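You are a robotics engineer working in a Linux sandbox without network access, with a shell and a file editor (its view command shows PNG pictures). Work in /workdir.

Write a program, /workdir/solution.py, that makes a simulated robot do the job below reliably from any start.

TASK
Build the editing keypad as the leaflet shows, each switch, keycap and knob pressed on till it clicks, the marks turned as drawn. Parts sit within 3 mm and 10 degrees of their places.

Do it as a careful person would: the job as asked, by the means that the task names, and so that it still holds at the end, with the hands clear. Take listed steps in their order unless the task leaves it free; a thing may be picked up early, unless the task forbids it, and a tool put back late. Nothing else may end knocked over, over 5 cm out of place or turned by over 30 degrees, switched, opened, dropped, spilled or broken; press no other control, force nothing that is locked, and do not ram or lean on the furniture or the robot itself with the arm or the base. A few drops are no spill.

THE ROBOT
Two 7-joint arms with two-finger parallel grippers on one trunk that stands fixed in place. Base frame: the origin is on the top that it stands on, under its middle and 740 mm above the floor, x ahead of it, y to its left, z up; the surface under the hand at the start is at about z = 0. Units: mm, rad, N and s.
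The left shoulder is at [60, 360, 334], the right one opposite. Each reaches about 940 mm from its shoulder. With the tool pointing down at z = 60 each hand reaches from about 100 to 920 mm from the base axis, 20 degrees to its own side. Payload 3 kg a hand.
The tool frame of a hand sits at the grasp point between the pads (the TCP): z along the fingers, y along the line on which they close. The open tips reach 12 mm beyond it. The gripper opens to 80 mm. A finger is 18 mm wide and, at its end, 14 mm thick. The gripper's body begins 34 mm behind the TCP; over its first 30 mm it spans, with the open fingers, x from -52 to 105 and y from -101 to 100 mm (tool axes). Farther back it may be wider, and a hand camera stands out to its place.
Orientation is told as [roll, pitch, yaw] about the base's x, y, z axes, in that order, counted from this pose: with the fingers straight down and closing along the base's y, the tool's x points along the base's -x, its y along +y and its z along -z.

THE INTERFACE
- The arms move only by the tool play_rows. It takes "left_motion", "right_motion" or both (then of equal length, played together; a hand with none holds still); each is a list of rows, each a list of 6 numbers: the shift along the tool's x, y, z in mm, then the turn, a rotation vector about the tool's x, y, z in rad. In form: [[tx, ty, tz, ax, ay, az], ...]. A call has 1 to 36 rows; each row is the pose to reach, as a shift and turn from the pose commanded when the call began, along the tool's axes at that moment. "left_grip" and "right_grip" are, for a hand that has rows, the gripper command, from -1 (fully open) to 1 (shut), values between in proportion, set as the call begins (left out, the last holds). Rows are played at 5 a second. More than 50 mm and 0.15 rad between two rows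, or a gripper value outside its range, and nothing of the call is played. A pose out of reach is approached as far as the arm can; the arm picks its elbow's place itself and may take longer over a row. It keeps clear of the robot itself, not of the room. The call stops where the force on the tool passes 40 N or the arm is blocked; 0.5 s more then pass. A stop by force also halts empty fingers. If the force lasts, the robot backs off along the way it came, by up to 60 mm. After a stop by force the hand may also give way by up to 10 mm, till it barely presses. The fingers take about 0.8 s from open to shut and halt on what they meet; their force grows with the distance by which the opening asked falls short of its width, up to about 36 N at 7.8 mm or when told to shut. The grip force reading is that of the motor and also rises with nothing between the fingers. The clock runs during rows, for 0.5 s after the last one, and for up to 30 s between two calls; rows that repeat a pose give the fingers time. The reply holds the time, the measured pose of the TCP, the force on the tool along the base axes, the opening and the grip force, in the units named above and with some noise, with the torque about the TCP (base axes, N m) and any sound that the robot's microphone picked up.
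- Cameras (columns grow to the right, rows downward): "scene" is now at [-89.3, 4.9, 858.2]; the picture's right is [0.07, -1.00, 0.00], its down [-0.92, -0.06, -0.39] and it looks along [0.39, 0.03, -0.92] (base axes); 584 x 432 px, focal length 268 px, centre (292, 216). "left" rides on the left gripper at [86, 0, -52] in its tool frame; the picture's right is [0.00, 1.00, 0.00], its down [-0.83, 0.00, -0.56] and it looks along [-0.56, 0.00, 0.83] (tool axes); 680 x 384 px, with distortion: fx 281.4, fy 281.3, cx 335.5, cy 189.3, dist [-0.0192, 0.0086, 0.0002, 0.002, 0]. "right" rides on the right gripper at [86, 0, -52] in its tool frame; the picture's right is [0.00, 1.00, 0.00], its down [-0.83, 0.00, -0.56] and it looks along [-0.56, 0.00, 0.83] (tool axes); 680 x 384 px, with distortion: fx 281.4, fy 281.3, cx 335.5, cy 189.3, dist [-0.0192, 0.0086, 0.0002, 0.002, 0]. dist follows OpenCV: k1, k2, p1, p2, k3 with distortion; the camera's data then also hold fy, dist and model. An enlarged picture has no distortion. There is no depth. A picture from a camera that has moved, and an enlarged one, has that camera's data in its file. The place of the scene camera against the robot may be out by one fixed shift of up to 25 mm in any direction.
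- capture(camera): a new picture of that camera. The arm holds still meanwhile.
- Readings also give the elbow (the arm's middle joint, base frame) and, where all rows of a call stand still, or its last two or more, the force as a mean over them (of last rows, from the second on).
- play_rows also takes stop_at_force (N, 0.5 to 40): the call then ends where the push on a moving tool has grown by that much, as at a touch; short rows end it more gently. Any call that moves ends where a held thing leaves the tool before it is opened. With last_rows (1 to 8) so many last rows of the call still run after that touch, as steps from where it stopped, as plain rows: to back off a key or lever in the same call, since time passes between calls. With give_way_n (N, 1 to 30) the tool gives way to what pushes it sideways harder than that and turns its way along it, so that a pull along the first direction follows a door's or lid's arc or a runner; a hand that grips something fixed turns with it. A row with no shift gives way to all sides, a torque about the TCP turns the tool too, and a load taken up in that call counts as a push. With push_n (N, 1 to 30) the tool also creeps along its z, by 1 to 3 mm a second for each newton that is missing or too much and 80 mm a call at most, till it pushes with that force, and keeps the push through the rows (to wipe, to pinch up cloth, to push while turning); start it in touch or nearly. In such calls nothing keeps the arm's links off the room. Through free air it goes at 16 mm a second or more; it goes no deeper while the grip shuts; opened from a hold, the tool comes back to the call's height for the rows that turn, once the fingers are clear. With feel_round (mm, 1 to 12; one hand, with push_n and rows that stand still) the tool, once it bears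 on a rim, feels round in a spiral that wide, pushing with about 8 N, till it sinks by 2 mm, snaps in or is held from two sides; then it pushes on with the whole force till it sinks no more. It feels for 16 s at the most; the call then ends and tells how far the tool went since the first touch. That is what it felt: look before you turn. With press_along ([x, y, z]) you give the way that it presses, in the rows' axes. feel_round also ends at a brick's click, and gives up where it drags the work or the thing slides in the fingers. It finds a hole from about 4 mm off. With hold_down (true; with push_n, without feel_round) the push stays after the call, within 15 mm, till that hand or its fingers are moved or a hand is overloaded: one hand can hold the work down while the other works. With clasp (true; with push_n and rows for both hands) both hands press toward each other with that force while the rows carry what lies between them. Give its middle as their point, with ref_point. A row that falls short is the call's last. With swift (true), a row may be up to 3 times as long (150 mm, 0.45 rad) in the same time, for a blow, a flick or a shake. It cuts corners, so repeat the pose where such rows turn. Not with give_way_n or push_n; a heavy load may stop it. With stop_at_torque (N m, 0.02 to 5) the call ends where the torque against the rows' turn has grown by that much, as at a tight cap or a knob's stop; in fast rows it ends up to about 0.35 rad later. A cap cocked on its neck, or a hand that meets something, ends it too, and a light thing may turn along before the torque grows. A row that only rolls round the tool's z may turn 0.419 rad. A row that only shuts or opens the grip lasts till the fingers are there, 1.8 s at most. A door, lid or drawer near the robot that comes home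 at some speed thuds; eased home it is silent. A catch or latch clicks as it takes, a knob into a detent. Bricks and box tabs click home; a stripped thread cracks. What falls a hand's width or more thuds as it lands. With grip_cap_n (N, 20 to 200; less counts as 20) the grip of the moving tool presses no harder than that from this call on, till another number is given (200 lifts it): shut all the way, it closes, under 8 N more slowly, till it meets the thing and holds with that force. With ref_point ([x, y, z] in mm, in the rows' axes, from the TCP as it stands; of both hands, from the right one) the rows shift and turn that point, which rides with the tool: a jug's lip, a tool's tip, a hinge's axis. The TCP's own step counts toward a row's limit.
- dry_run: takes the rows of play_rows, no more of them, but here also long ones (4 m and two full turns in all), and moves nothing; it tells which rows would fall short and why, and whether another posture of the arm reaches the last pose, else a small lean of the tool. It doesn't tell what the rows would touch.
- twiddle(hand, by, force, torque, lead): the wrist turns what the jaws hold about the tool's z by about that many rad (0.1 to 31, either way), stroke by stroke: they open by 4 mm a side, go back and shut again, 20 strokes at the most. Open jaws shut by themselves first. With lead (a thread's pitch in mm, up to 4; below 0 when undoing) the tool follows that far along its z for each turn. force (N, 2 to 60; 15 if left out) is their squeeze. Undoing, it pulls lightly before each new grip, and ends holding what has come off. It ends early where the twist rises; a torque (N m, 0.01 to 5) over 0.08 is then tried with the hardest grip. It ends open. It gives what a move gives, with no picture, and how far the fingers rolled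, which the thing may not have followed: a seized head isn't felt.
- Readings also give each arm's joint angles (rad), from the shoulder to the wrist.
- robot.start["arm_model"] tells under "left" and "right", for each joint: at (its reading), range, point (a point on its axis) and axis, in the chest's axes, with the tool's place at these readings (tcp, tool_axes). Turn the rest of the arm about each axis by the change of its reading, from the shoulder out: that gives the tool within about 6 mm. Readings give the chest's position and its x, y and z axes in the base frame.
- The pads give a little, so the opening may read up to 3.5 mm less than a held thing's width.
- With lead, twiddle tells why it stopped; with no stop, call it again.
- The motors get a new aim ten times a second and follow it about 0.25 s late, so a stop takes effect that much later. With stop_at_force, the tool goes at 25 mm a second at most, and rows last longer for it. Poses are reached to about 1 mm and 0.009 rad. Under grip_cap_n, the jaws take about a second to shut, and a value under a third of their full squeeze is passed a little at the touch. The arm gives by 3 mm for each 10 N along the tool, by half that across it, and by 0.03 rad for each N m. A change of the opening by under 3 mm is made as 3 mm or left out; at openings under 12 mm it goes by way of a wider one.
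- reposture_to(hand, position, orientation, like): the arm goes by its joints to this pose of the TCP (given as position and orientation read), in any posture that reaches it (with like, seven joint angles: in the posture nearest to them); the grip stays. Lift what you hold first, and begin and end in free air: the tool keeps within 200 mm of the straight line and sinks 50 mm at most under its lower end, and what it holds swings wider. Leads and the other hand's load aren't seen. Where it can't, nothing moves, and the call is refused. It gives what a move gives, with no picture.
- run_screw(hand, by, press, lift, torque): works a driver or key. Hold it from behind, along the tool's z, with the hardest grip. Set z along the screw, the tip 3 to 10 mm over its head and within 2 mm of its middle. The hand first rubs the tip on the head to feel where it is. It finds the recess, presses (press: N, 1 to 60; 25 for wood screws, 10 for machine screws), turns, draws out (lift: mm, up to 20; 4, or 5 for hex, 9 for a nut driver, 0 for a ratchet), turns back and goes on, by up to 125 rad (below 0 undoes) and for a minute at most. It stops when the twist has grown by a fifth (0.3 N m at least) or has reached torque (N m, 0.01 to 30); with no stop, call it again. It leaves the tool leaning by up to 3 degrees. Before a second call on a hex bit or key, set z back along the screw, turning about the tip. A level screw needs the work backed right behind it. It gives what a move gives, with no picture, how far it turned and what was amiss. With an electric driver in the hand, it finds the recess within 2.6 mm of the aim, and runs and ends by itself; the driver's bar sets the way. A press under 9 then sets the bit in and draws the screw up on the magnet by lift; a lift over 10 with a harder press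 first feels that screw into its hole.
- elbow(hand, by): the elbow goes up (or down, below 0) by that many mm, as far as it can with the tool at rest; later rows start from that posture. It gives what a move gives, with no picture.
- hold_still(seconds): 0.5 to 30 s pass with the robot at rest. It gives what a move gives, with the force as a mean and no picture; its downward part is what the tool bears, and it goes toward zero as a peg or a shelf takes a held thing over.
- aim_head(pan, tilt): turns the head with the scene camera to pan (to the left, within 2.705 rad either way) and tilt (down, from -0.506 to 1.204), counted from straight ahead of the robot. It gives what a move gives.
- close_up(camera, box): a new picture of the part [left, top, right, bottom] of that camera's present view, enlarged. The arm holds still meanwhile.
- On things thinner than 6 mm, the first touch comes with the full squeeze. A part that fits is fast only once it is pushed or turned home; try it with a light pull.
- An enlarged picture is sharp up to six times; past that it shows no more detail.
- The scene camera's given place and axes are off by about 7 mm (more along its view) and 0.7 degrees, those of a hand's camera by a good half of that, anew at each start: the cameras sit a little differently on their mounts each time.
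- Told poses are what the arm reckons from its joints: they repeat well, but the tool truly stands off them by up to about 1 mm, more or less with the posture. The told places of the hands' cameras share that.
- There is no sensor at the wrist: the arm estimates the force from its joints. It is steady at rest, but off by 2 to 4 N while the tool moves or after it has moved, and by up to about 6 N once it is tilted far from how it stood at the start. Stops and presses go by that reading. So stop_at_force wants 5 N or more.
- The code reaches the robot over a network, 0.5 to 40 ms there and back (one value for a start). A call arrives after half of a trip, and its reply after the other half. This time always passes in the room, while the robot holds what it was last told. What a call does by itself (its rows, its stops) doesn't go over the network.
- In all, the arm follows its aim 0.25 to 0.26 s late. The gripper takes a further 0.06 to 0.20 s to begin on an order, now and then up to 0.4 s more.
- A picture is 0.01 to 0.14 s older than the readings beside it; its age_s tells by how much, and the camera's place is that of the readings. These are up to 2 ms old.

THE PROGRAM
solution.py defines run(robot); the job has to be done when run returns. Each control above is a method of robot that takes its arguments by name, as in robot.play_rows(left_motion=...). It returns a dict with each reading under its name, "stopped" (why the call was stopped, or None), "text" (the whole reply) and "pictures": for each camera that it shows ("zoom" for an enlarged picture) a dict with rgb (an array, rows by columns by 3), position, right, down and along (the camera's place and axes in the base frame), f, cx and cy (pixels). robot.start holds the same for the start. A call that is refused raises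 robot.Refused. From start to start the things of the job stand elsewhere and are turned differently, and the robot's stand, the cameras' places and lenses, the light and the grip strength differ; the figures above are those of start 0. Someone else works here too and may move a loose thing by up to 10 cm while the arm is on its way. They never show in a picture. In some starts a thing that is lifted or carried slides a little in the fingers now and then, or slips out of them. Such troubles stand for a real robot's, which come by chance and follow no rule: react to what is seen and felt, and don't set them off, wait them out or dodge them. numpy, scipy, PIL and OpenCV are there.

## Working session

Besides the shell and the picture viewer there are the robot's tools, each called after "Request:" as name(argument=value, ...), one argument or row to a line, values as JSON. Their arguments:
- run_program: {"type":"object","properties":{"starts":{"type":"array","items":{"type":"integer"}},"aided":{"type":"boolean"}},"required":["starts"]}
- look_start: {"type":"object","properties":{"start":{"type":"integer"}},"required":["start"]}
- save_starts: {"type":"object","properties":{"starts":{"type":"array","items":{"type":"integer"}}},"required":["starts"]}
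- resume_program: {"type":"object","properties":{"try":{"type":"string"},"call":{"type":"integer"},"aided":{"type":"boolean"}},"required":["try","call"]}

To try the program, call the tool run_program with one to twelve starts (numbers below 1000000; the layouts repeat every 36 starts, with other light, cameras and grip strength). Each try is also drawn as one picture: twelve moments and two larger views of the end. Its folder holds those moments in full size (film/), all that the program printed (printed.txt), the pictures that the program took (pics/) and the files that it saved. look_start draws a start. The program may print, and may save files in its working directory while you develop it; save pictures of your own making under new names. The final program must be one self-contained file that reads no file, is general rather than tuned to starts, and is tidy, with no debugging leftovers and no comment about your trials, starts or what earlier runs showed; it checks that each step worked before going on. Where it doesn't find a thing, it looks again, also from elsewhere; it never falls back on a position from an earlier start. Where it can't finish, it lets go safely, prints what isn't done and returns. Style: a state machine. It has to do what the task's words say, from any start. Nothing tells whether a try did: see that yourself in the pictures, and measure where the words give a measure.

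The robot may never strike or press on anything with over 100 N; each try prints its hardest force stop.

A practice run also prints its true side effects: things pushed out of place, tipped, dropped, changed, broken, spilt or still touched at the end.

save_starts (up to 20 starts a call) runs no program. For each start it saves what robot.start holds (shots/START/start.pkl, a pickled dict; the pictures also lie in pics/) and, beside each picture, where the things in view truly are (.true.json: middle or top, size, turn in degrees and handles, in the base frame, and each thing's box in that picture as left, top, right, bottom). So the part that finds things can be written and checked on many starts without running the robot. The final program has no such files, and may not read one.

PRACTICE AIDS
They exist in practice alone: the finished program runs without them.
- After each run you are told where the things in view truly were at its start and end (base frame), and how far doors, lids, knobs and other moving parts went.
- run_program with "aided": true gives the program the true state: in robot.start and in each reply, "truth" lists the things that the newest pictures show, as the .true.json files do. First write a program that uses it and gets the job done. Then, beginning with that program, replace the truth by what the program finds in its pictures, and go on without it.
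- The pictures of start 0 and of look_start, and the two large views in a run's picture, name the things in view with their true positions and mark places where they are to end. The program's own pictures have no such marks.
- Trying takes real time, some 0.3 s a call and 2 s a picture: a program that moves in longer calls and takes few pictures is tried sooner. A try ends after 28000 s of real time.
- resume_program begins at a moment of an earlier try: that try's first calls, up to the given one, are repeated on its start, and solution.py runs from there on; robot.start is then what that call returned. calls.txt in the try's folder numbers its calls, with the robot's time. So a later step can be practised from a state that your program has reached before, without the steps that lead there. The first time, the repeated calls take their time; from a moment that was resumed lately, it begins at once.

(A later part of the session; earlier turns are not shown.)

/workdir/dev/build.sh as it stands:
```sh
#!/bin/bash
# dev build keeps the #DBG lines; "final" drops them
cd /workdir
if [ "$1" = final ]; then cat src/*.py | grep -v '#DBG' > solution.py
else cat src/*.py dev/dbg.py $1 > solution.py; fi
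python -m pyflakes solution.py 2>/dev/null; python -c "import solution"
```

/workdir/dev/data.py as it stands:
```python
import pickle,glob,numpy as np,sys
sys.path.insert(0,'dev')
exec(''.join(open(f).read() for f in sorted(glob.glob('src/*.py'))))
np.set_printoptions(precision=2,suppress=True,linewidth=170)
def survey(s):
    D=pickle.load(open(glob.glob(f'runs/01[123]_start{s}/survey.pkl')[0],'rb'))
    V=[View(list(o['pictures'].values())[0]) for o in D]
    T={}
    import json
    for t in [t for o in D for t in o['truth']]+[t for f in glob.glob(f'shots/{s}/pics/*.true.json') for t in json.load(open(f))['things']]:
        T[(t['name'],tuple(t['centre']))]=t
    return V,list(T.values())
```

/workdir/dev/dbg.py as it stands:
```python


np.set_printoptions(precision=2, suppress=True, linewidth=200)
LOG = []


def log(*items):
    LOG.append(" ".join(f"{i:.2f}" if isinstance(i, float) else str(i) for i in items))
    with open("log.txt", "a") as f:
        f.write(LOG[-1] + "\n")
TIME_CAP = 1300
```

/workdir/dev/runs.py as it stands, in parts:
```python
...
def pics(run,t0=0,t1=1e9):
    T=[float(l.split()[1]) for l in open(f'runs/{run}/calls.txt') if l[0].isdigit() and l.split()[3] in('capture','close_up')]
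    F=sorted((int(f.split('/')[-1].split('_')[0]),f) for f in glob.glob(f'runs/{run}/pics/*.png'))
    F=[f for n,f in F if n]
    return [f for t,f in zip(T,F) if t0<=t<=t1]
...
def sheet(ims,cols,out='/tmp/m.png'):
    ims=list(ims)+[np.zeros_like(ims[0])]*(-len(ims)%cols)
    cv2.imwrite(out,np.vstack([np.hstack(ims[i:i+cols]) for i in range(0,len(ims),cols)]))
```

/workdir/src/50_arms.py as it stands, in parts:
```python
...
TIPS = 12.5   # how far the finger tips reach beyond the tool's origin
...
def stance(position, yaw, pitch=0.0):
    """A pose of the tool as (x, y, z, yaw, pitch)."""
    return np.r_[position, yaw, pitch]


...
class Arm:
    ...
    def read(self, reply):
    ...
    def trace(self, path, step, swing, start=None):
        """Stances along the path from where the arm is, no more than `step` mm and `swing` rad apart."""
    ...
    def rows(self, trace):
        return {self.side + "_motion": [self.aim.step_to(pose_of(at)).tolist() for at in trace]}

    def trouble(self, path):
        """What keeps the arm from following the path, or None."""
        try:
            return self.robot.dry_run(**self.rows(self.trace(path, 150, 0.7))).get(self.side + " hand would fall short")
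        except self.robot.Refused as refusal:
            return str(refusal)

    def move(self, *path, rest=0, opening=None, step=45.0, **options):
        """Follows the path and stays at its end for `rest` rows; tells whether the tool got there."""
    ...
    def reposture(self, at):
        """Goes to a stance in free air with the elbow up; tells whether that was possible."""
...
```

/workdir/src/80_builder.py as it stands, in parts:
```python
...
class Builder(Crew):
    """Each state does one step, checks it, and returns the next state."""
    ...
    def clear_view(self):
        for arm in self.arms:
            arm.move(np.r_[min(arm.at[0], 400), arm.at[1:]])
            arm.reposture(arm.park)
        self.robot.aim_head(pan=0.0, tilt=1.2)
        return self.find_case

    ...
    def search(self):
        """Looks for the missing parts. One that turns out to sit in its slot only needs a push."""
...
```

```bash
cd /workdir && cat dev/show.py; python dev/show.py 024_start7 0 215 200 | cut -c1-230
```

```text
import sys,re
run,t0,t1=sys.argv[1],float(sys.argv[2]),float(sys.argv[3]); t=0; w=int(sys.argv[4]) if len(sys.argv)>4 else 170
last=''
for l in open(f'runs/{run}/log.txt'):
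    l=l.rstrip()
    if not l.startswith(' '): t=float(l.split()[1])
    if t0<=t<=t1:
        l=re.sub(r'stopped in row (\d+) \(\w+ hand\): the force on the tool changed by as much as was asked','TOUCH',l)
        l=re.sub(r"; the commanded pose now lies on the row's line, as far along as the tool got",'',l)
        l=re.sub(r'np\.float\d+\((.*?)\)',r'\1',l); l=re.sub(r' +',' ',l).replace('array','')
        if l.startswith(' x') and last.startswith(' x') and len(sys.argv)<6: continue
        last=l; print(l[:w])
clear_view 0.00
find_case 6.40
 case [234.09 258.19 0.43] -112.51 [-14.25 1.52 0.43]
 case [230.02 254.05 0.38] -112.51 [-4.07 -4.14 -0.05]
 case [234.58 258. -0.12] -112.45 [ 4.56 3.95 -0.51]
 case [233.51 258.11 0.65] -112.45 [-1.07 0.11 0.78]
 case [229.96 262.47 0.55] -112.55 [-3.54 4.36 -0.11]
 case [225.78 259.37 0.13] -112.43 [-4.18 -3.1 -0.42]
 agreed [1.0, 1.0, 1.0, 0.96, 0.99, 1.0]
 fix right 6 [ 3.25 -0.42 -0.54] [ 0.16 0.31 -0.37] [229.6 258.18 0.28] -112.00 0.02
 case [229.65 258.08 0.43] -111.99 [ 0.04 -0.1 0.15]
 agreed [1.0]
 scene [-1.15 11.74 -7.37] [-0.28 0.01 -0.35] leaflet [510.13 183.85 0. ] 0.59
survey 45.40
 case [230.16 258.48 -0.76] -112.01 [ 0.52 0.4 -1.19]
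 parts [('orang', 202, -169), ('purpl', 64, 125), ('pink ', 386, 113), ('knob', 316, 95), ('blue ', 378, 69), ('knob', 352, -40), ('green', 538, -70), ('red k', 423, -44), ('black', 352, 155), ('switc
choose 45.40
search 45.40
 case [229.66 257.76 0.59] -111.94 [-0.5 -0.72 1.35]
 x right [278.71 387.64 135. 1.36 0. ] 3 row 6, 7 (row 6: the arm would meet the other arm; short by 33.0 mm and 0.0 rad; no clear posture reaches the last pose from here; it does with the to
 case [226.78 258.85 3.46] -111.80 [-2.89 1.09 2.87]
 case [228.7 255.21 3.18] -111.71 [ 1.93 -3.64 -0.28]
 case [228.64 258.51 3.85] -111.72 [-0.06 3.3 0.67]
 case [229.81 261.65 3.85] -111.64 [1.17 3.14 0. ]
 case [232.46 258.58 2.97] -111.71 [ 2.65 -3.07 -0.88]
 agreed [1.0, 0.96, 1.0, 0.66, 0.95]
 fix left 5 [0.86 0.09 3.65] [-0.17 -0. 0.22] [229.8 258.59 0.39] -111.91 0.03
 x left [268.51 412.13 135. 0.24 0.5 ] 1 row 1, 2, 3, 4, 5, 6, 7 (row 1: joint 4 at its end (1 is at the shoulder); short by 28.0 mm and 0.436 rad; another posture of the arm reaches the last
choose 98.00
search 98.00
 x left [272.73 232.96 170.39 -0.54 0. ] 1 row 2, 3 (row 2: joint 2, 4 at its end (1 is at the shoulder); short by 7.0 mm and 0.017 rad; no clear posture reaches the last pose from here; it doe
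 case [229.52 257.97 0.46] -111.93 [-0.28 -0.62 0.07]
 x right [278.71 387.64 135. 1.36 0. ] 3 row 6, 7 (row 6: the arm would meet the other arm; short by 33.0 mm and 0.0 rad; no clear posture reaches the last pose from here; it does with the to
 suspects [(0.21, 224, 540, 8), (0.17, 320, 448, 8), (0.12, 316, 340, 8), (0.11, 216, 344, 34), (0.11, 204, 320, 34), (0.08, 260, 452, 8)]
choose 133.00
 ASTRAY [-322.17 419.92 55.98 -0. 0. 0. ] [-1.75 -1.25 1.6 3.03 1.45 1.35 -0.78] {'stopped': None, 'left hand out of reach, approached as far as the arm can': 'row 1 (row 1: joint 4 at its end (1 is a
 JOB left case [202.73 194.11 43.83 -1.95 0.35] -> None [247.73 164.11 43.83 -1.95 0.35] 1
slide 139.70
 case [229.91 258.27 0.78] -111.94 [0.38 0.3 0.31]
 creep [-0.33 0.69 -0.33] [-0.31 0.34 0.08]
 gripped -0.33 49.60
 case [273.33 228.86 0.42] -110.51 [-1.67 -0.97 -0.47]
choose 164.00
 x left [273.33 228.86 160. -0.55 0. ] 1 row 2, 3 (row 2: joint 2, 4 at its end (1 is at the shoulder); short by 6.0 mm and 0.017 rad; another posture of the arm reaches the last pose)
 case [272.94 228.79 -0.08] -110.48 [-0.39 -0.07 -0.5 ]
 x left [272.94 228.79 100. 0.95 0. ] 1 row 1, 2, 3, 4 (row 1: the arm would meet the robot's body; short by 13.0 mm and 0.279 rad; another posture of the arm reaches the last pose)
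 case [273.16 228.69 0.18] -110.42 [ 0.22 -0.1 0.26]
 case [273.2 229.52 -0.26] -110.41 [ 0.04 0.83 -0.44]
 case [273.46 230.5 1.13] -110.62 [0.26 0.98 1.4 ]
 x left [273.46 230.5 150. -2.05 0. ] 1 row 3, 4 (row 3: joint 6, 7 at its end (1 is at the shoulder); short by 12.0 mm and 0.175 rad; another posture of the arm reaches the last pose)
 case [274.08 230.12 0.58] -110.45 [ 0.62 -0.38 -0.55]
 x left [274.08 230.12 90. -3.45 0. ] 1 row 3, 4 (row 3: joint 4, 7 at its end (1 is at the shoulder); short by 9.0 mm and 0.175 rad; another posture of the arm reaches the last pose)
 case [274. 229.84 0.39] -110.40 [-0.09 -0.27 -0.19]
 agreed [0.5, 0.91, 0.97, 0.49, 0.76, 0.63]
 fix left 6 [-0.1 -0.03 3.66] [-0.34 0.33 0.06] [273.34 229.44 0.46] -110.15 0.01
 x left [314.77 485.42 16. 4.08 0. ] 1 row 1, 2, 3 (row 1: joint 4, 7 at its end (1 is at the shoulder); short by 71.0 mm and 0.279 rad; another posture of the arm reaches the last pose)
 JOB left switch [420.73 495.86 16. 3.97 0. ] -> switch 1 [317.77 289.57 40.46 -1.92 0. ] 1
approach 189.20
 seen [-1.76 0.25 0. ] 0.94
take 193.20
 creep [ 0.43 -1.21 -1. ] [-0.06 -0.29 0.24]
 gripped -1.00 14.40
carry 198.30
aim 202.40
 held [ 0.58 -0.44 -1.13] [ 0.18 -0.32 -0.44] 1.00 0.99 [ 1.5 -0.44 13.86]
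 case [273.6 230. 0.12] -110.18 [ 0.25 0.56 -0.35]
 creep [-0.48 0.09 0.11] [ 0. -0.29 0.01]
press 205.80
 . left 207.10 TOUCH None [317.4 289.2 37.8] [ 0. -0.7 0.5] 14.40
 touch 0.18 False
 . left 208.20 TOUCH None [317.7 289.1 36.5] [-5.3 -1.4 8. ] 14.40
 circle 1.48 False [-5.3 -1.4 8. ] [-0.26 0.56]
 . left 209.30 TOUCH None [318.2 289.2 36.7] [-1.8 -0.4 2.6] 14.40
 push 1.28 False [-1.8 -0.4 2.6]
 circle 1.38 False [-2.7 -2.4 11.3] [0.64 0.46]
 . left 213.30 TOUCH None [318.6 288.9 36.7] [-0.4 -1.4 1.8] 14.40
 push 1.28 False [-0.4 -1.4 1.8]
 circle 1.58 False [-1.8 -2.8 10.2] [0.84 0.46]
 . left 217.40 TOUCH None [318.7 289. 36.4] [-0.8 -1.6 1.5] 14.40
 push 1.58 False [-0.8 -1.6 1.5]
```

```bash
cd /workdir && cat dev/runs.py; python dev/show.py 024_start7 215 300 200 | grep -v TOUCH | cut -c1-200; grep -n "" runs/024_start7/calls.txt | sed -n 190,232p | cut -c1-150
```

```text
exec(open('/workdir/dev/data.py').read())
import json,re
def log(*a): pass
def pics(run,t0=0,t1=1e9):
    T=[float(l.split()[1]) for l in open(f'runs/{run}/calls.txt') if l[0].isdigit() and l.split()[3] in('capture','close_up')]
    F=sorted((int(f.split('/')[-1].split('_')[0]),f) for f in glob.glob(f'runs/{run}/pics/*.png'))
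    F=[f for n,f in F if n]
    return [f for t,f in zip(T,F) if t0<=t<=t1]
def load(f,fix=np.zeros(6)):
    d=json.load(open(f[:-4]+'.json')); d['rgb']=cv2.imread(f)[...,::-1]
    return View(d,fix)
def fixes(run):
    F={}
    for l in open(f'runs/{run}/log.txt'):
        if l.split()[:1]==['fix']:
            n=[float(v) for v in re.findall(r'-?\d+\.?\d*',l)]; F[l.split()[1]]=np.r_[n[1:4],np.radians(n[4:7])]
    return F
def overlay(view,shape,pose,crop=None,k=1):
    im=cv2.resize(view.image[...,::-1].astype(np.uint8),None,fx=k,fy=k,interpolation=cv2.INTER_CUBIC)
    e=Edges(view,shape,pose)
    for p,m in zip(view.project(pose(e.points)),e.marked):
        cv2.circle(im,tuple(np.round(((p+.5)*k-.5)*16).astype(int)),14,(0,255,0) if m else (0,0,255),-1,cv2.LINE_AA,4)
    if crop:
        c=(view.project(pose((0,0,6)))+.5)*k; h=crop*view.scale(pose.p)*k
        im=cv2.resize(cv2.getRectSubPix(im,(int(2*h),int(2*h)),tuple(map(float,c))),(400,400),interpolation=cv2.INTER_AREA)
    return im
def sheet(ims,cols,out='/tmp/m.png'):
    ims=list(ims)+[np.zeros_like(ims[0])]*(-len(ims)%cols)
    cv2.imwrite(out,np.vstack([np.hstack(ims[i:i+cols]) for i in range(0,len(ims),cols)]))
aim 218.70
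 held [ 0.02 -0.03 -0.05] [0.09 0.07 0.12] 1.00 0.98 [ 1.52 -0.47 13.81]
 case [274.87 230.09 0.3 ] -110.47 [1.28 0.09 0.18]
 creep [0.14 0.72 0.09] [ 0.4 -0.17 -0.08]
press 222.10
 touch -0.29 False
 . left 224.30 stopped in row 3 (left hand): the force on the tool passed its limit at 40 N (the readings are from after the stop); the commanded pose is now the measured one None [319. 288.6 36.5] [-
 circle 1.61 False [-1.4 -0.1 0.9] [-0.55 0.22]
 push 1.61 False [-0.1 -0.4 0.8]
 circle 1.61 False [-1.2 0.1 11.1] [-0.65 0.12]
 push 1.61 False [-0.1 0. 2.3]
 circle 1.61 False [-1.2 -0.4 -0.2] [-0.45 0.02]
 push 1.61 False [-0.8 0.6 1.7]
aim 234.80
 held [ 0.11 -0. -0.06] [-0.08 -0.03 0.24] 1.00 0.99 [ 1.63 -0.48 13.75]
 case [275.49 229.58 0.32] -110.64 [ 0.62 -0.51 0.02]
 creep [-0.14 0.18 -0.27] [ 0.17 -0.06 0.14]
press 238.20
 touch 0.37 False
 . left 240.50 stopped in row 3 (left hand): the force on the tool passed its limit at 40 N (the readings are from after the stop); the commanded pose is now the measured one None [319.2 287.8 36.5] [
 circle 1.57 False [ 0. -1.2 2. ] [-1.1 0.18]
 push 1.57 False [ 0.2 -0.6 1.8]
 circle 1.57 False [-0.6 -0.3 10.3] [-1.2 0.08]
 push 1.57 False [ 0.4 -0.7 1.4]
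 circle 1.47 False [-1.5 -0.3 1.5] [-0.4 0.98]
 push 1.47 False [-0.1 -0.5 1.2]
aim 250.10
 held [ 0.11 0.01 -0.04] [-0.02 -0.05 -0.03] 1.00 0.98 [ 1.74 -0.47 13.72]
 case [275.82 229.94 0.32] -110.89 [0.33 0.36 0. ]
mishap 250.10
 MISHAP 14.40 [320.6 287.9 67.7]
carry 251.30
set_down 255.30
 creep [-0.37 -0.39 0.08] [ 0.11 -0.11 -0.08]
 set down [259.72 59.8 9.09] [('switch', ([260.43, 58.79, 0. ]))]
choose 262.80
 JOB left switch [420.31 457.04 16. 0.27 0. ] -> switch 1 [321.02 289.49 40.32 1.21 0. ] 1
approach 268.60
 seen [ 1.27 -0.08 -0. ] 0.99
take 271.80
 creep [-0.58 1.03 0.5 ] [-0.11 -0.11 -0.26]
 gripped 2.40 13.10
carry 277.40
aim 282.60
 held [ 1. -0.45 -0.75] [ 0.17 -0.12 0.4 ] 1.00 1.00 [ 0.67 -0.45 17.65]
 case [276.3 229.61 0.48] -110.73 [ 0.49 -0.33 0.16]
 creep [-0.43 -0.18 -0.43] [0.11 0. 0.13]
press 285.90
 touch 0.63 False
 circle 3.33 False [0.8 0.1 0.1] [-0.16 -0.67]
push_home 292.30
 home -0.53 True [ 0.8 -0.2 2.4]
check 298.90
 after [0.28 0.59 0. ] -0.24 0.83
choose 298.90
 x left [314.77 485.42 16. 0.94 0. ] 1 row 3, 4 (row 3: the arm would meet the robot's body; short by 31.0 mm and 0.052 rad; another posture of the arm reaches the last pose)
 JOB left switch [462.99 398.4 16. -0.18 0. ] -> switch 2 [312.49 265.9 40.48 -1.93 0. ] 1
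190:190 207.1 s play_rows
191:191 208.2 s play_rows
192:192 209.3 s play_rows
193:193 212.1 s play_rows
194:194 213.3 s play_rows
195:195 216.1 s play_rows
196:196 217.4 s play_rows
197:197 218.7 s play_rows
198:198 218.7 s close_up
199:199 218.8 s capture
200:200 219.9 s play_rows
201:201 220.6 s play_rows
202:202 221.3 s play_rows
203:203 222.1 s play_rows
204:204 223.3 s play_rows
205:205 224.3 s play_rows
206:206 225.6 s play_rows
207:207 228.3 s play_rows
208:208 229.6 s play_rows
209:209 232.2 s play_rows
210:210 233.4 s play_rows
211:211 234.8 s play_rows
212:212 234.9 s close_up
213:213 234.9 s capture
214:214 236.0 s play_rows
215:215 236.7 s play_rows
216:216 237.5 s play_rows
217:217 238.2 s play_rows
218:218 239.5 s play_rows
219:219 240.5 s play_rows
220:220 241.8 s play_rows
221:221 244.6 s play_rows
222:222 245.9 s play_rows
223:223 247.3 s play_rows
224:224 248.7 s play_rows
225:225 250.1 s play_rows
226:226 250.1 s close_up
227:227 250.1 s capture
228:228 251.3 s play_rows
229:229 251.3 s dry_run
230:230 252.5 s play_rows
231:231 252.5 s dry_run
232:232 252.5 s dry_run
```

```bash
cd /workdir && cat > /tmp/a.py <<'E'
exec(open('/workdir/dev/runs.py').read())
run='024_start7'
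fs=pics(run,202,203)+pics(run,250,250.2)
print(fs)
ims=[cv2.imread(f) for f in fs]
sheet(ims,2)
E
python /tmp/a.py
```

```text
['runs/024_start7/pics/209_zoom.png', 'runs/024_start7/pics/210_left.png', 'runs/024_start7/pics/255_zoom.png', 'runs/024_start7/pics/256_left.png']Traceback (most recent call last):
  File "/tmp/a.py", line 6, in <module>
    sheet(ims,2)
    ~~~~~^^^^^^^
  File "<string>", line 29, in sheet
    return _nx.concatenate(arrs, 1, dtype=dtype, casting=casting)
           ~~~~~~~~~~~~~~~^^^^^^^^^^^^^^^^^^^^^^^^^^^^^^^^^^^^^^^
ValueError: all the input array dimensions except for the concatenation axis must match exactly, but along dimension 0, the array at index 0 has size 385 and the array at index 1 has size 384
```

View /tmp/m.png

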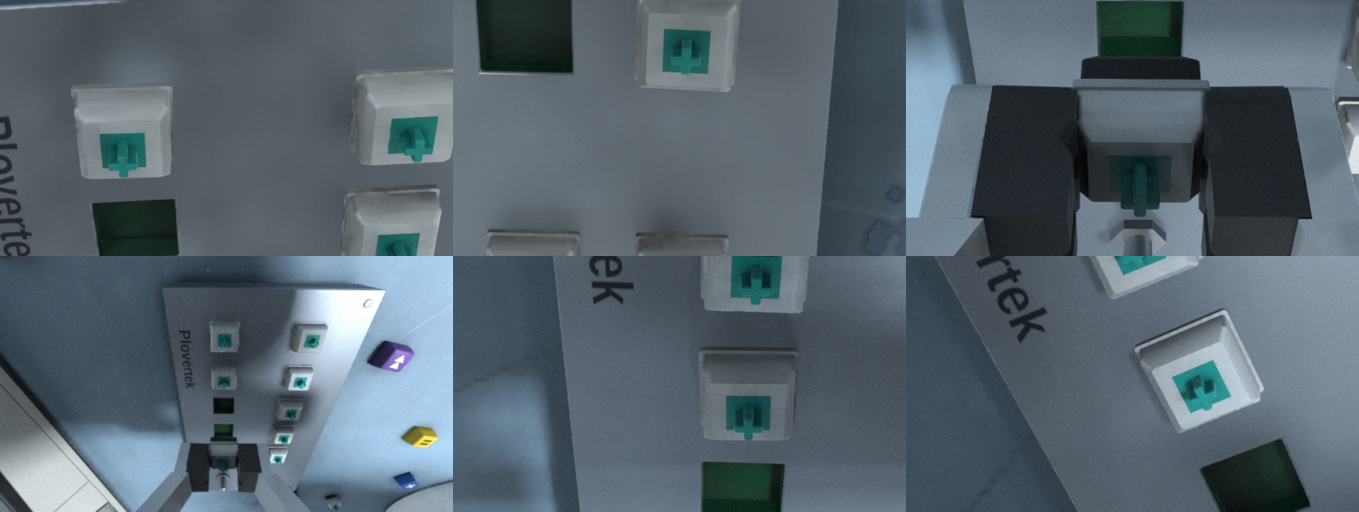

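```bash
cd /workdir && python - <<'E'
s=open('dev/runs.py').read()
s=s.replace("    ims=list(ims)+","    ims=[cv2.resize(i,ims[0].shape[1::-1]) for i in ims]\n    ims=list(ims)+")
open('dev/runs.py','w').write(s)
E
python /tmp/a.py
```

```text
['runs/024_start7/pics/209_zoom.png', 'runs/024_start7/pics/210_left.png', 'runs/024_start7/pics/255_zoom.png', 'runs/024_start7/pics/256_left.png']
```

View /tmp/m.png

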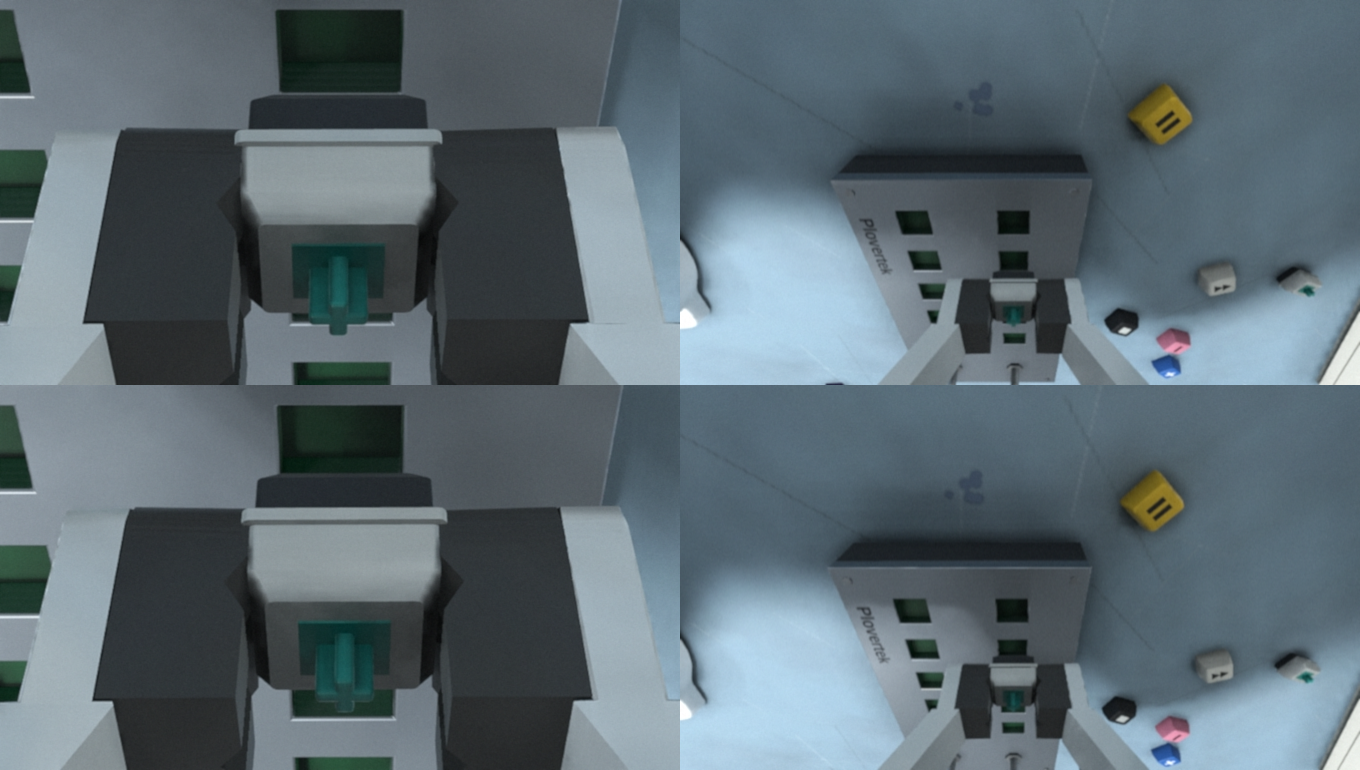

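```bash
cd /workdir && python dev/show.py 024_start14 320 440 200 | grep -v "parts \[" | cut -c1-200; python dev/show.py 024_start16 370 460 200 | grep -v "parts \[" | cut -c1-200
```

```text
check 324.10
 after [ 0.09 -0.8 0. ] -0.05 0.85
choose 324.10
 JOB right switch [ 93.72 230.3 16.28 2.29 -0.5 ] -> None [338.81 -8.17 16.28 -2.94 -0.5 ] 1
approach 324.10
 not there
lose 327.00
choose 327.00
search 327.00
 case [340.95 119.33 -0.13] -168.28 [0.19 0.83 0.29]
choose 349.20
 JOB left switch [ 93.19 219.77 16.01 -1.25 0.85] -> None [ 353.66 -177.62 16.01 -1.37 0.85] 1
approach 349.20
 seen [ 0.49 -0.32 -0. ] 0.91
take 351.50
 creep [ 0.72 -0.66 -1.01] [-0.36 0.06 -0.04]
 gripped -1.11 0.00
lose 359.30
choose 359.30
search 359.30
 case [339.99 118.93 0.61] -167.84 [-0.96 -0.41 0.74]
choose 363.40
 x right [ 91.12 236.14 16.28 1.95 -0.5 ] 1 row 3, 4 (row 3: the arm would meet the robot's body; short by 3.0 mm and 0.017 rad; no clear posture reaches the last pose from here; it does with th
survey 376.20
 case [339.68 119.63 0.8 ] -168.03 [-0.31 0.7 0.19]
choose 381.60
 x right [ 87.73 235.36 16.28 1.75 -0.5 ] 1 row 4 (row 4: the arm would meet the robot's body; short by 52.0 mm and 0.0 rad; another posture of the arm reaches the last pose)
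 JOB right switch [ 87.73 235.36 18.78 1.75 -0.5 ] -> None [333.73 -27.61 18.78 1.78 -0.5 ] 1
approach 390.70
 seen [ 0.8 -0.77 -0. ] 0.89
take 395.60
 creep [ 0.36 0.01 -0.88] [0.11 0.06 0.19]
 gripped -0.78 0.00
lose 403.40
choose 403.40
search 403.40
 case [340.82 119.26 -0.23] -168.31 [ 1.14 -0.37 -1.03]
choose 425.30
survey 425.30
 case [339.54 119.63 1.03] -168.03 [-1.28 0.37 1.26]
choose 435.60
survey 435.60
 case [339.52 119.63 1.04] -168.04 [-0.02 0. 0.01]
choose 435.60
finish 435.60
check 376.30
 after [0.09 0.13 0. ] -0.01 0.83
choose 376.30
 JOB right switch [ 77.07 233.62 16.28 1.63 -0.5 ] -> None [351.18 148.06 16.28 1.67 -0.5 ] 1
approach 376.30
 not there
lose 380.20
choose 380.20
search 380.20
 case [239.24 6.29 0.16] 5.95 [0.08 0.29 0.21]
choose 403.70
 JOB right switch [ 84.02 230.21 16.28 2. -0.5 ] -> None [351.86 142.1 16.28 1.67 -0.5 ] 1
approach 415.60
 seen [0.29 0.88 0. ] 0.93
take 420.20
 creep [ 0.39 -0.89 0.12] [-0.04 -0.06 -0.28]
 gripped 0.12 0.00
lose 428.10
choose 428.10
search 428.10
 case [239.01 6.32 -0.14] 5.92 [-0.23 0.03 -0.3 ]
choose 450.40
 JOB right switch [ 74.67 232.55 16.28 1.69 -0.5 ] -> None [351.86 142.1 16.28 1.67 -0.5 ] 1
```

```bash
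cd /workdir && cat dev/x_grip.py | head -60; cat shots/14/pics/*scene*.true.json | head -c 900
```

```text
import pickle, copy
class Tap:
    """remembers the newest truth"""
    def __init__(s, robot): s._r = robot; s.truth = []; s.last = None
    def __getattr__(s, name):
        f = getattr(s._r, name)
        if name in ("capture", "close_up"):
            def g(**k):
                o = f(**k); s.truth = o.get("truth", []); s.last = list(o["pictures"].values())[0]; return o
            return g
        return f
SAMPLES = []
def sample(b, kind, where):
    """pictures of a fallen part"""
    arm = b.arm; arm.move(at_level(arm.at, 130), rest=1, opening=80)
    v = arm.look(); shots = [(b.robot.last, v.tool.p, v.tool.R)]
    name = "knob" if kind is KNOB else kind.name
    known = [p.pose.p for p in b.bench.parts] + [(b.bench.case @ s.home).p for s in b.bench.slots if s.filled and s.kind is kind]
    T = [t for t in b.robot.truth if name in t["name"] and all(np.linalg.norm(np.array(t["centre"][:2]) - k[:2]) > 5 for k in known)]
    if not T: log("    NOT IN VIEW"); return None
    t = min(T, key=lambda t: np.linalg.norm(np.array(t["centre"][:2]) - where[:2])); c = np.array(t["centre"])
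    log("    FELL", kind.name, c - where, c, t["tilt"], t["yaw"])
    for yaw in (0, -1.5, 1.3, -2.9):
        at = stance((*c[:2], 95), arm.bearing(c) + arm.sign * yaw)
        if len(shots) < 4 and b.planner.fits(at, 80) and b.go(at):
            v = arm.look([c], 30); shots.append((b.robot.last, v.tool.p, v.tool.R))
    SAMPLES.append(dict(kind=kind.name, truth=t, all=b.robot.truth, shots=shots, fix=arm.fix, where=where, case=(b.bench.case.p, b.bench.case.yaw),
                        filled=[s.filled for s in b.bench.slots], parts=[(p.kind.name, p.pose.p, p.pose.R) for p in b.bench.parts]))
    pickle.dump(SAMPLES, open("fallen.pkl", "wb"))
    if t["tilt"] < 3 and c[2] < 12: b.bench.note(v, c, (25, 25))
    else: b.bench.parts.append(Part(JUNK, Pose.flat(*c[:2], max(0, c[2] - 9)), 1))
    return t
JUNK = copy.copy(KNOB); JUNK.name = "junk"
def run(robot):
    b = Builder(Tap(robot)); rng = np.random.default_rng(1)
    b.clear_view(); b.find_case(); b.survey()
    b.use(b.arms[0] if b.bench.case.p[1] < 0 else b.arms[1])
    arm = b.arm
    if not arm.calibrated: b.calibrate_hand()
    stats = {}
    for n in range(400):
        if arm.time > 800: break
        group, tips = [("switch", 7.3), ("switch", 3.5), ("keycap", 1.0)][n % 3]
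        SWITCH.tips = tips
        if max(abs(arm.joints[2]), abs(arm.joints[4])) > 0.6: b.go_ready()
        choices = []
        for part in b.bench.parts:
            if part.kind.group == group:
                for grip in grips(part.kind)[:4]:
                    at = grip.on(part.pose)
                    if abs(arm.twist(at)) < 1.6 and b.planner.fits(at, grip.opening, [part]):
                        for spot in b.bench.free_spots(np.array([300, 200 * rng.choice([-1, 1])]), []):
                            goal = stance((*spot, grip.height), at[3] + rng.uniform(-.8, .8))
                            if np.linalg.norm(spot - at[:2]) > 70 and b.planner.fits(goal, grip.opening + 4): choices.append((part, grip, goal, None))
        b.job = job = b.planner.first_possible(choices[i] for i in rng.permutation(len(choices))[:6])
        if not job: continue
        if b.approach() != b.take: continue
        if b.take() != b.carry: b.back_off(); continue
        key = f"{group}{tips}"; st = stats.setdefault(key, [0, 0, []]); st[0] += 1
{"time_s": 0.0, "things": [{"name": "keypad case", "centre": [340.0, 118.0, 19.0], "size": [190.0, 105.0, 38.0], "yaw": -168.0, "tilt": 0, "foot_top_z": [0.0, 38.0], "box": [246, 195, 282, 249]}, {"name": "green keycap", "centre": [426.0, -115.0, 5.0], "size": [18.0, 18.0, 10.0], "yaw": -132.0, "tilt": 0, "foot_top_z": [0.0, 11.0]}, {"name": "black keycap", "centre": [414.0, -34.0, 5.0], "size": [18.0, 18.0, 10.0], "yaw": 71.0, "tilt": 0, "foot_top_z": [0.0, 11.0]}, {"name": "pink keycap", "centre": [267.0, -79.0, 5.0], "size": [18.0, 18.0, 10.0], "yaw": -14.0, "tilt": 0, "foot_top_z": [0.0, 11.0], "box": [315, 239, 321, 246]}, {"name": "knurled knob", "centre": [249.0, 246.0, 9.0], "size": [22.0, 22.0, 18.0], "yaw": -17.0, "tilt": 0, "foot_top_z":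 [0.0, 18.0], "box": [221, 241, 228, 248]}, {"name": "knurled knob", "centre": [366.0, -100.0, 9.0], "size": [22.0, 22.0, 18.0], "yaw": -134.0
```

```bash
cd /workdir && cat > /tmp/a.py <<'E'
exec(open('/workdir/dev/runs.py').read())
run='024_start16'
fs=pics(run,376,381)+pics(run,419,421)+pics('024_start14',351,352)+pics('024_start14',395,396)
print(fs)
ims=[cv2.imread(f) for f in fs]
sheet(ims,2)
E
python /tmp/a.py; ls runs/024_start16/film
```

```text
['runs/024_start16/pics/410_zoom.png', 'runs/024_start16/pics/415_zoom.png', 'runs/024_start16/pics/437_zoom.png', 'runs/024_start14/pics/385_zoom.png', 'runs/024_start14/pics/436_zoom.png']
00_0s.png
01_37s.png
02_56s.png
03_93s.png
04_117s.png
05_166s.png
06_208s.png
07_290s.png
08_358s.png
09_492s.png
10_541s.png
11_556s.png
```

View /tmp/m.png

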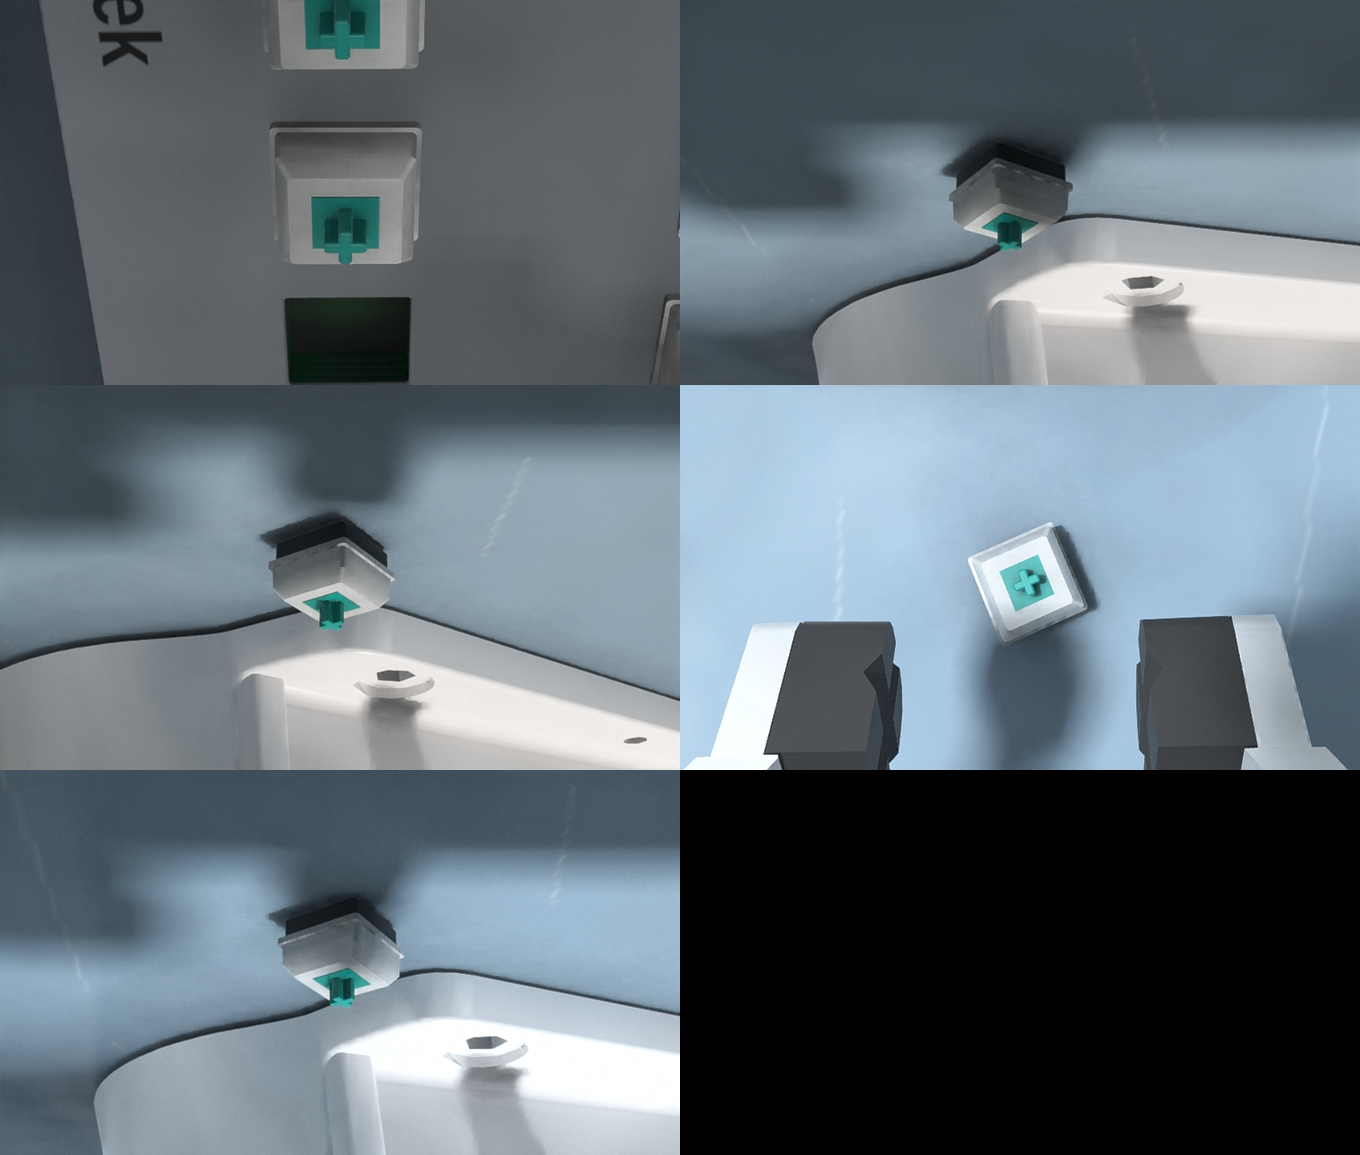

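View /workdir/runs/024_start16/film.png

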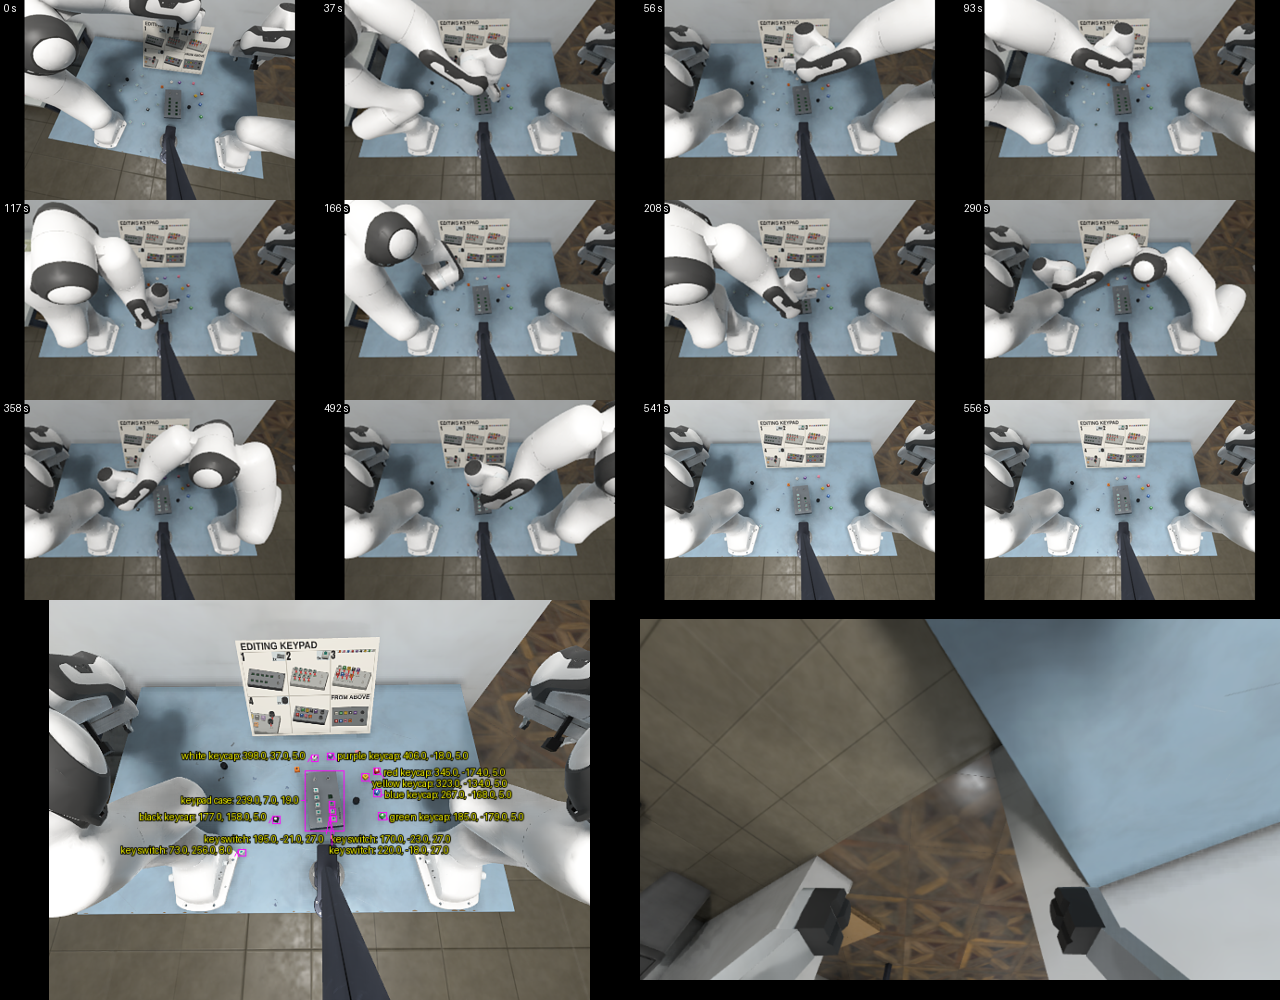

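```bash
cd /workdir && cat > dev/x_reach.py <<'E'

import re
def run(robot):
    b = Builder(robot); b.clear_view()
    L, R = b.arms
    R.reposture(R.ready)
    R.move(stance((220, 150, 100), 1.6), rest=2, opening=24)
    def nearest(arm, phi, facing, pitch, skew, lift=1.0):
        out = np.array([np.cos(phi), np.sin(phi)])
        yaw = phi + np.pi + skew + (np.pi if facing else 0)
        z = lift + TIPS * np.cos(pitch) + 9 * abs(np.sin(pitch))
        at = lambda r, z: stance((*(L.shoulder + r * out), z), yaw, pitch)
        tr = arm.trace([at(230, 90), at(190, z)], 150, 0.7)
        radii = [180, 170, 160] + list(range(151, 90, -3))
        tr2 = tr + [np.r_[at(r, z)[:3], tr[-1][3:]] for r in radii]
        t = robot.dry_run(**arm.rows(tr2[:36])).get(arm.side + " hand would fall short")
        if not t: return "free"
        m = re.search(r"\(row (\d+): (.*?);", t); k = int(m[1]) - len(tr) - 1
        why = "b" if "body" in m[2] else "o" if "other" in m[2] else "j" if "joint" in m[2] else "?"
        return f"{radii[k - 1] if k > 0 else 999}{why}"
    for deg in (-110, -95, -80, -65, -45, -20):
        for facing, pitches in ((0, (0, -0.25, -0.5, -0.8)), (1, (0, 0.3, 0.6, 0.85, 1.1))):
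            for pitch in pitches:
                log(deg, facing, pitch, [nearest(R, np.radians(deg), facing, pitch, skew) for skew in (-0.7, -0.35, 0, 0.35, 0.7)], nearest(R, np.radians(deg), facing, pitch, 0, 6), nearest(R, np.radians(deg), facing, pitch, 0, 16))
    log(robot.dry_run(right_motion=[[0,0,0,0,0,0]])["text"])
E
dev/build.sh dev/x_reach.py
```

```text
(no output)
```

Request:
run_program(
  starts=[16],
)

```text
start 16: the program ran to its end; ended at 16 s after 386 calls; force stops 0; side effects: none; picture: runs/025_start16/film.png
truly, at the start (base frame, mm): keypad case middle [239.0, 6.0, 19.0], turned 6.0 degrees; white keycap middle [398.0, 37.0, 5.0], turned -35.0 degrees; green keycap middle [185.0, -179.0, 5.0], turned -136.0 degrees; key switch middle [80.0, 165.0, 8.0], turned -154.0 degrees; yellow keycap middle [323.0, -134.0, 5.0], turned -49.0 degrees; black keycap middle [177.0, 158.0, 5.0], turned -105.0 degrees; key switch middle [302.0, 454.0, 8.0], turned 17.0 degrees; purple keycap middle [406.0, -18.0, 5.0], turned -121.0 degrees; key switch middle [416.0, 248.0, 8.0], turned 153.0 degrees; red keycap middle [345.0, -174.0, 5.0], turned -71.0 degrees; blue keycap middle [267.0, -168.0, 5.0], turned 60.0 degrees; key switch middle [77.0, 248.0, 8.0], turned -122.0 degrees; pink keycap middle [415.0, -113.0, 5.0], turned -101.0 degrees; orange keycap middle [352.0, 95.0, 5.0], turned 9.0 degrees; knurled knob middle [366.0, 343.0, 9.0], turned 108.0 degrees; knurled knob middle [235.0, -99.0, 9.0], turned 131.0 degrees
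truly, at the end (base frame, mm): keypad case middle [239.0, 6.0, 19.0], turned 6.0 degrees; key switch middle [276.0, 367.0, 8.0], turned -5.0 degrees; white keycap middle [398.0, 37.0, 5.0], turned -35.0 degrees; key switch middle [286.0, 193.0, 8.0], turned -121.0 degrees; green keycap middle [185.0, -179.0, 5.0], turned -136.0 degrees; key switch middle [80.0, 165.0, 8.0], turned -154.0 degrees; yellow keycap middle [323.0, -134.0, 5.0], turned -49.0 degrees; key switch middle [336.0, 266.0, 8.0], turned 151.0 degrees; black keycap middle [177.0, 158.0, 5.0], turned -105.0 degrees; key switch middle [302.0, 454.0, 8.0], turned 17.0 degrees; purple keycap middle [406.0, -18.0, 5.0], turned -121.0 degrees; key switch middle [416.0, 248.0, 8.0], turned 153.0 degrees; red keycap middle [345.0, -174.0, 5.0], turned -71.0 degrees; key switch middle [227.0, 249.0, 8.0], turned 44.0 degrees; blue keycap middle [267.0, -168.0, 5.0], turned 60.0 degrees; key switch middle [77.0, 248.0, 8.0], turned -122.0 degrees
```

```bash
cd /workdir && tr -d "'[]," < runs/025_start16/log.txt | cut -c1-200
```

```text
-110 0 0 999b 999b 999b 999b 999b 999b 999b
-110 0 -0.25 999b 999b 999b 999b 145b 999b 999b
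-110 0 -0.50 999b 999b 999b 999b 999b 999b 999b
-110 0 -0.80 999b 999b 999b 999b 999b 999b 999b
-110 1 0 999b 999b 999b 999b 999b 999b 999b
-110 1 0.30 999b 999b 999b 999b 999b 999b 999b
-110 1 0.60 999o 999o 999b 999b 999b 999b 999b
-110 1 0.85 999o 999o 999o 999o 999o 999o 999o
-110 1 1.10 999o 999o 999o 999o 999o 999o 999o
-95 0 0 180b 160b 160b 160b 170b 160b 160b
-95 0 -0.25 170b 999b 139b 142b 145b 139b 139b
-95 0 -0.50 999b 999b 999b 130b 133b 999b 999b
-95 0 -0.80 999b 999b 999b 109b 999b 999b 999b
-95 1 0 180b 999b 999b 999b 999b 999b 999b
-95 1 0.30 170b 999b 999b 999b 999b 999b 999b
-95 1 0.60 999b 999b 999b 999b 999b 999b 999b
-95 1 0.85 999o 999o 999o 999b 999b 999o 999o
-95 1 1.10 999o 999o 999o 999o 999o 999o 999o
-80 0 0 160b 160b 160b 160b 170b 160b 160o
-80 0 -0.25 151b 145b 142b 145b 145b 142b 142b
-80 0 -0.50 142b 130b 127b 130b 133b 127b 127b
-80 0 -0.80 999b 109b 106b 112b 118b 106b 112b
-80 1 0 180b 999b 999b 999b 180b 999b 999b
-80 1 0.30 170b 999b 999b 999b 160b 999b 999b
-80 1 0.60 148b 160b 160b 160b 145b 160b 160b
-80 1 0.85 999o 999o 999o 130b 130b 999o 999o
-80 1 1.10 999o 999o 999o 999o 109b 999o 999o
-65 0 0 160b 160b 160b 160b 170b 160o 170o
-65 0 -0.25 142b 145b 142b 145b 145b 142b 142b
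-65 0 -0.50 130b 130b 127b 130b 130b 127b 127b
-65 0 -0.80 118b 112b 106b 112b 118b 106b 115b
-65 1 0 180b 999b 999b 999b 170b 999b 999b
-65 1 0.30 170b 999b 999b 999b 170b 999b 999b
-65 1 0.60 148b 160b 160b 160b 145b 160b 160o
-65 1 0.85 999o 999o 999o 130b 130b 999o 999o
-65 1 1.10 999o 999o 999o 106b 109b 999o 999o
-45 0 0 160b 160b 160b 160b 170b 160o 170o
-45 0 -0.25 145b 145b 142b 145b 142b 142b 142b
-45 0 -0.50 133b 130b 127b 130b 133b 127b 127b
-45 0 -0.80 118b 112b 106b 112b 118b 106b 115b
-45 1 0 999o 999b 999b 999b 180b 999b 999b
-45 1 0.30 170b 999b 999b 999b 170b 999b 999b
-45 1 0.60 148b 160b 160b 160b 148b 160b 160b
-45 1 0.85 999o 999o 130b 133b 130b 130b 130b
-45 1 1.10 999o 999o 103b 106b 109b 103b 118b
-20 0 0 160b 160b 160b 160b 170b 160b 160b
-20 0 -0.25 145b 145b 142b 145b 142b 142b 142b
-20 0 -0.50 133b 130b 127b 130b 130b 127b 127b
-20 0 -0.80 118b 112b 106b 109b 115b 106b 112b
-20 1 0 999o 999b 999b 999b 180b 999b 999b
-20 1 0.30 170b 999b 999b 999b 170b 999b 999o
-20 1 0.60 148o 160b 160b 160b 148b 160b 160b
-20 1 0.85 130b 130b 127b 130b 130b 127b 127b
-20 1 1.10 109b 106b 103b 103b 999? 103b 115b
every row is in reach
```

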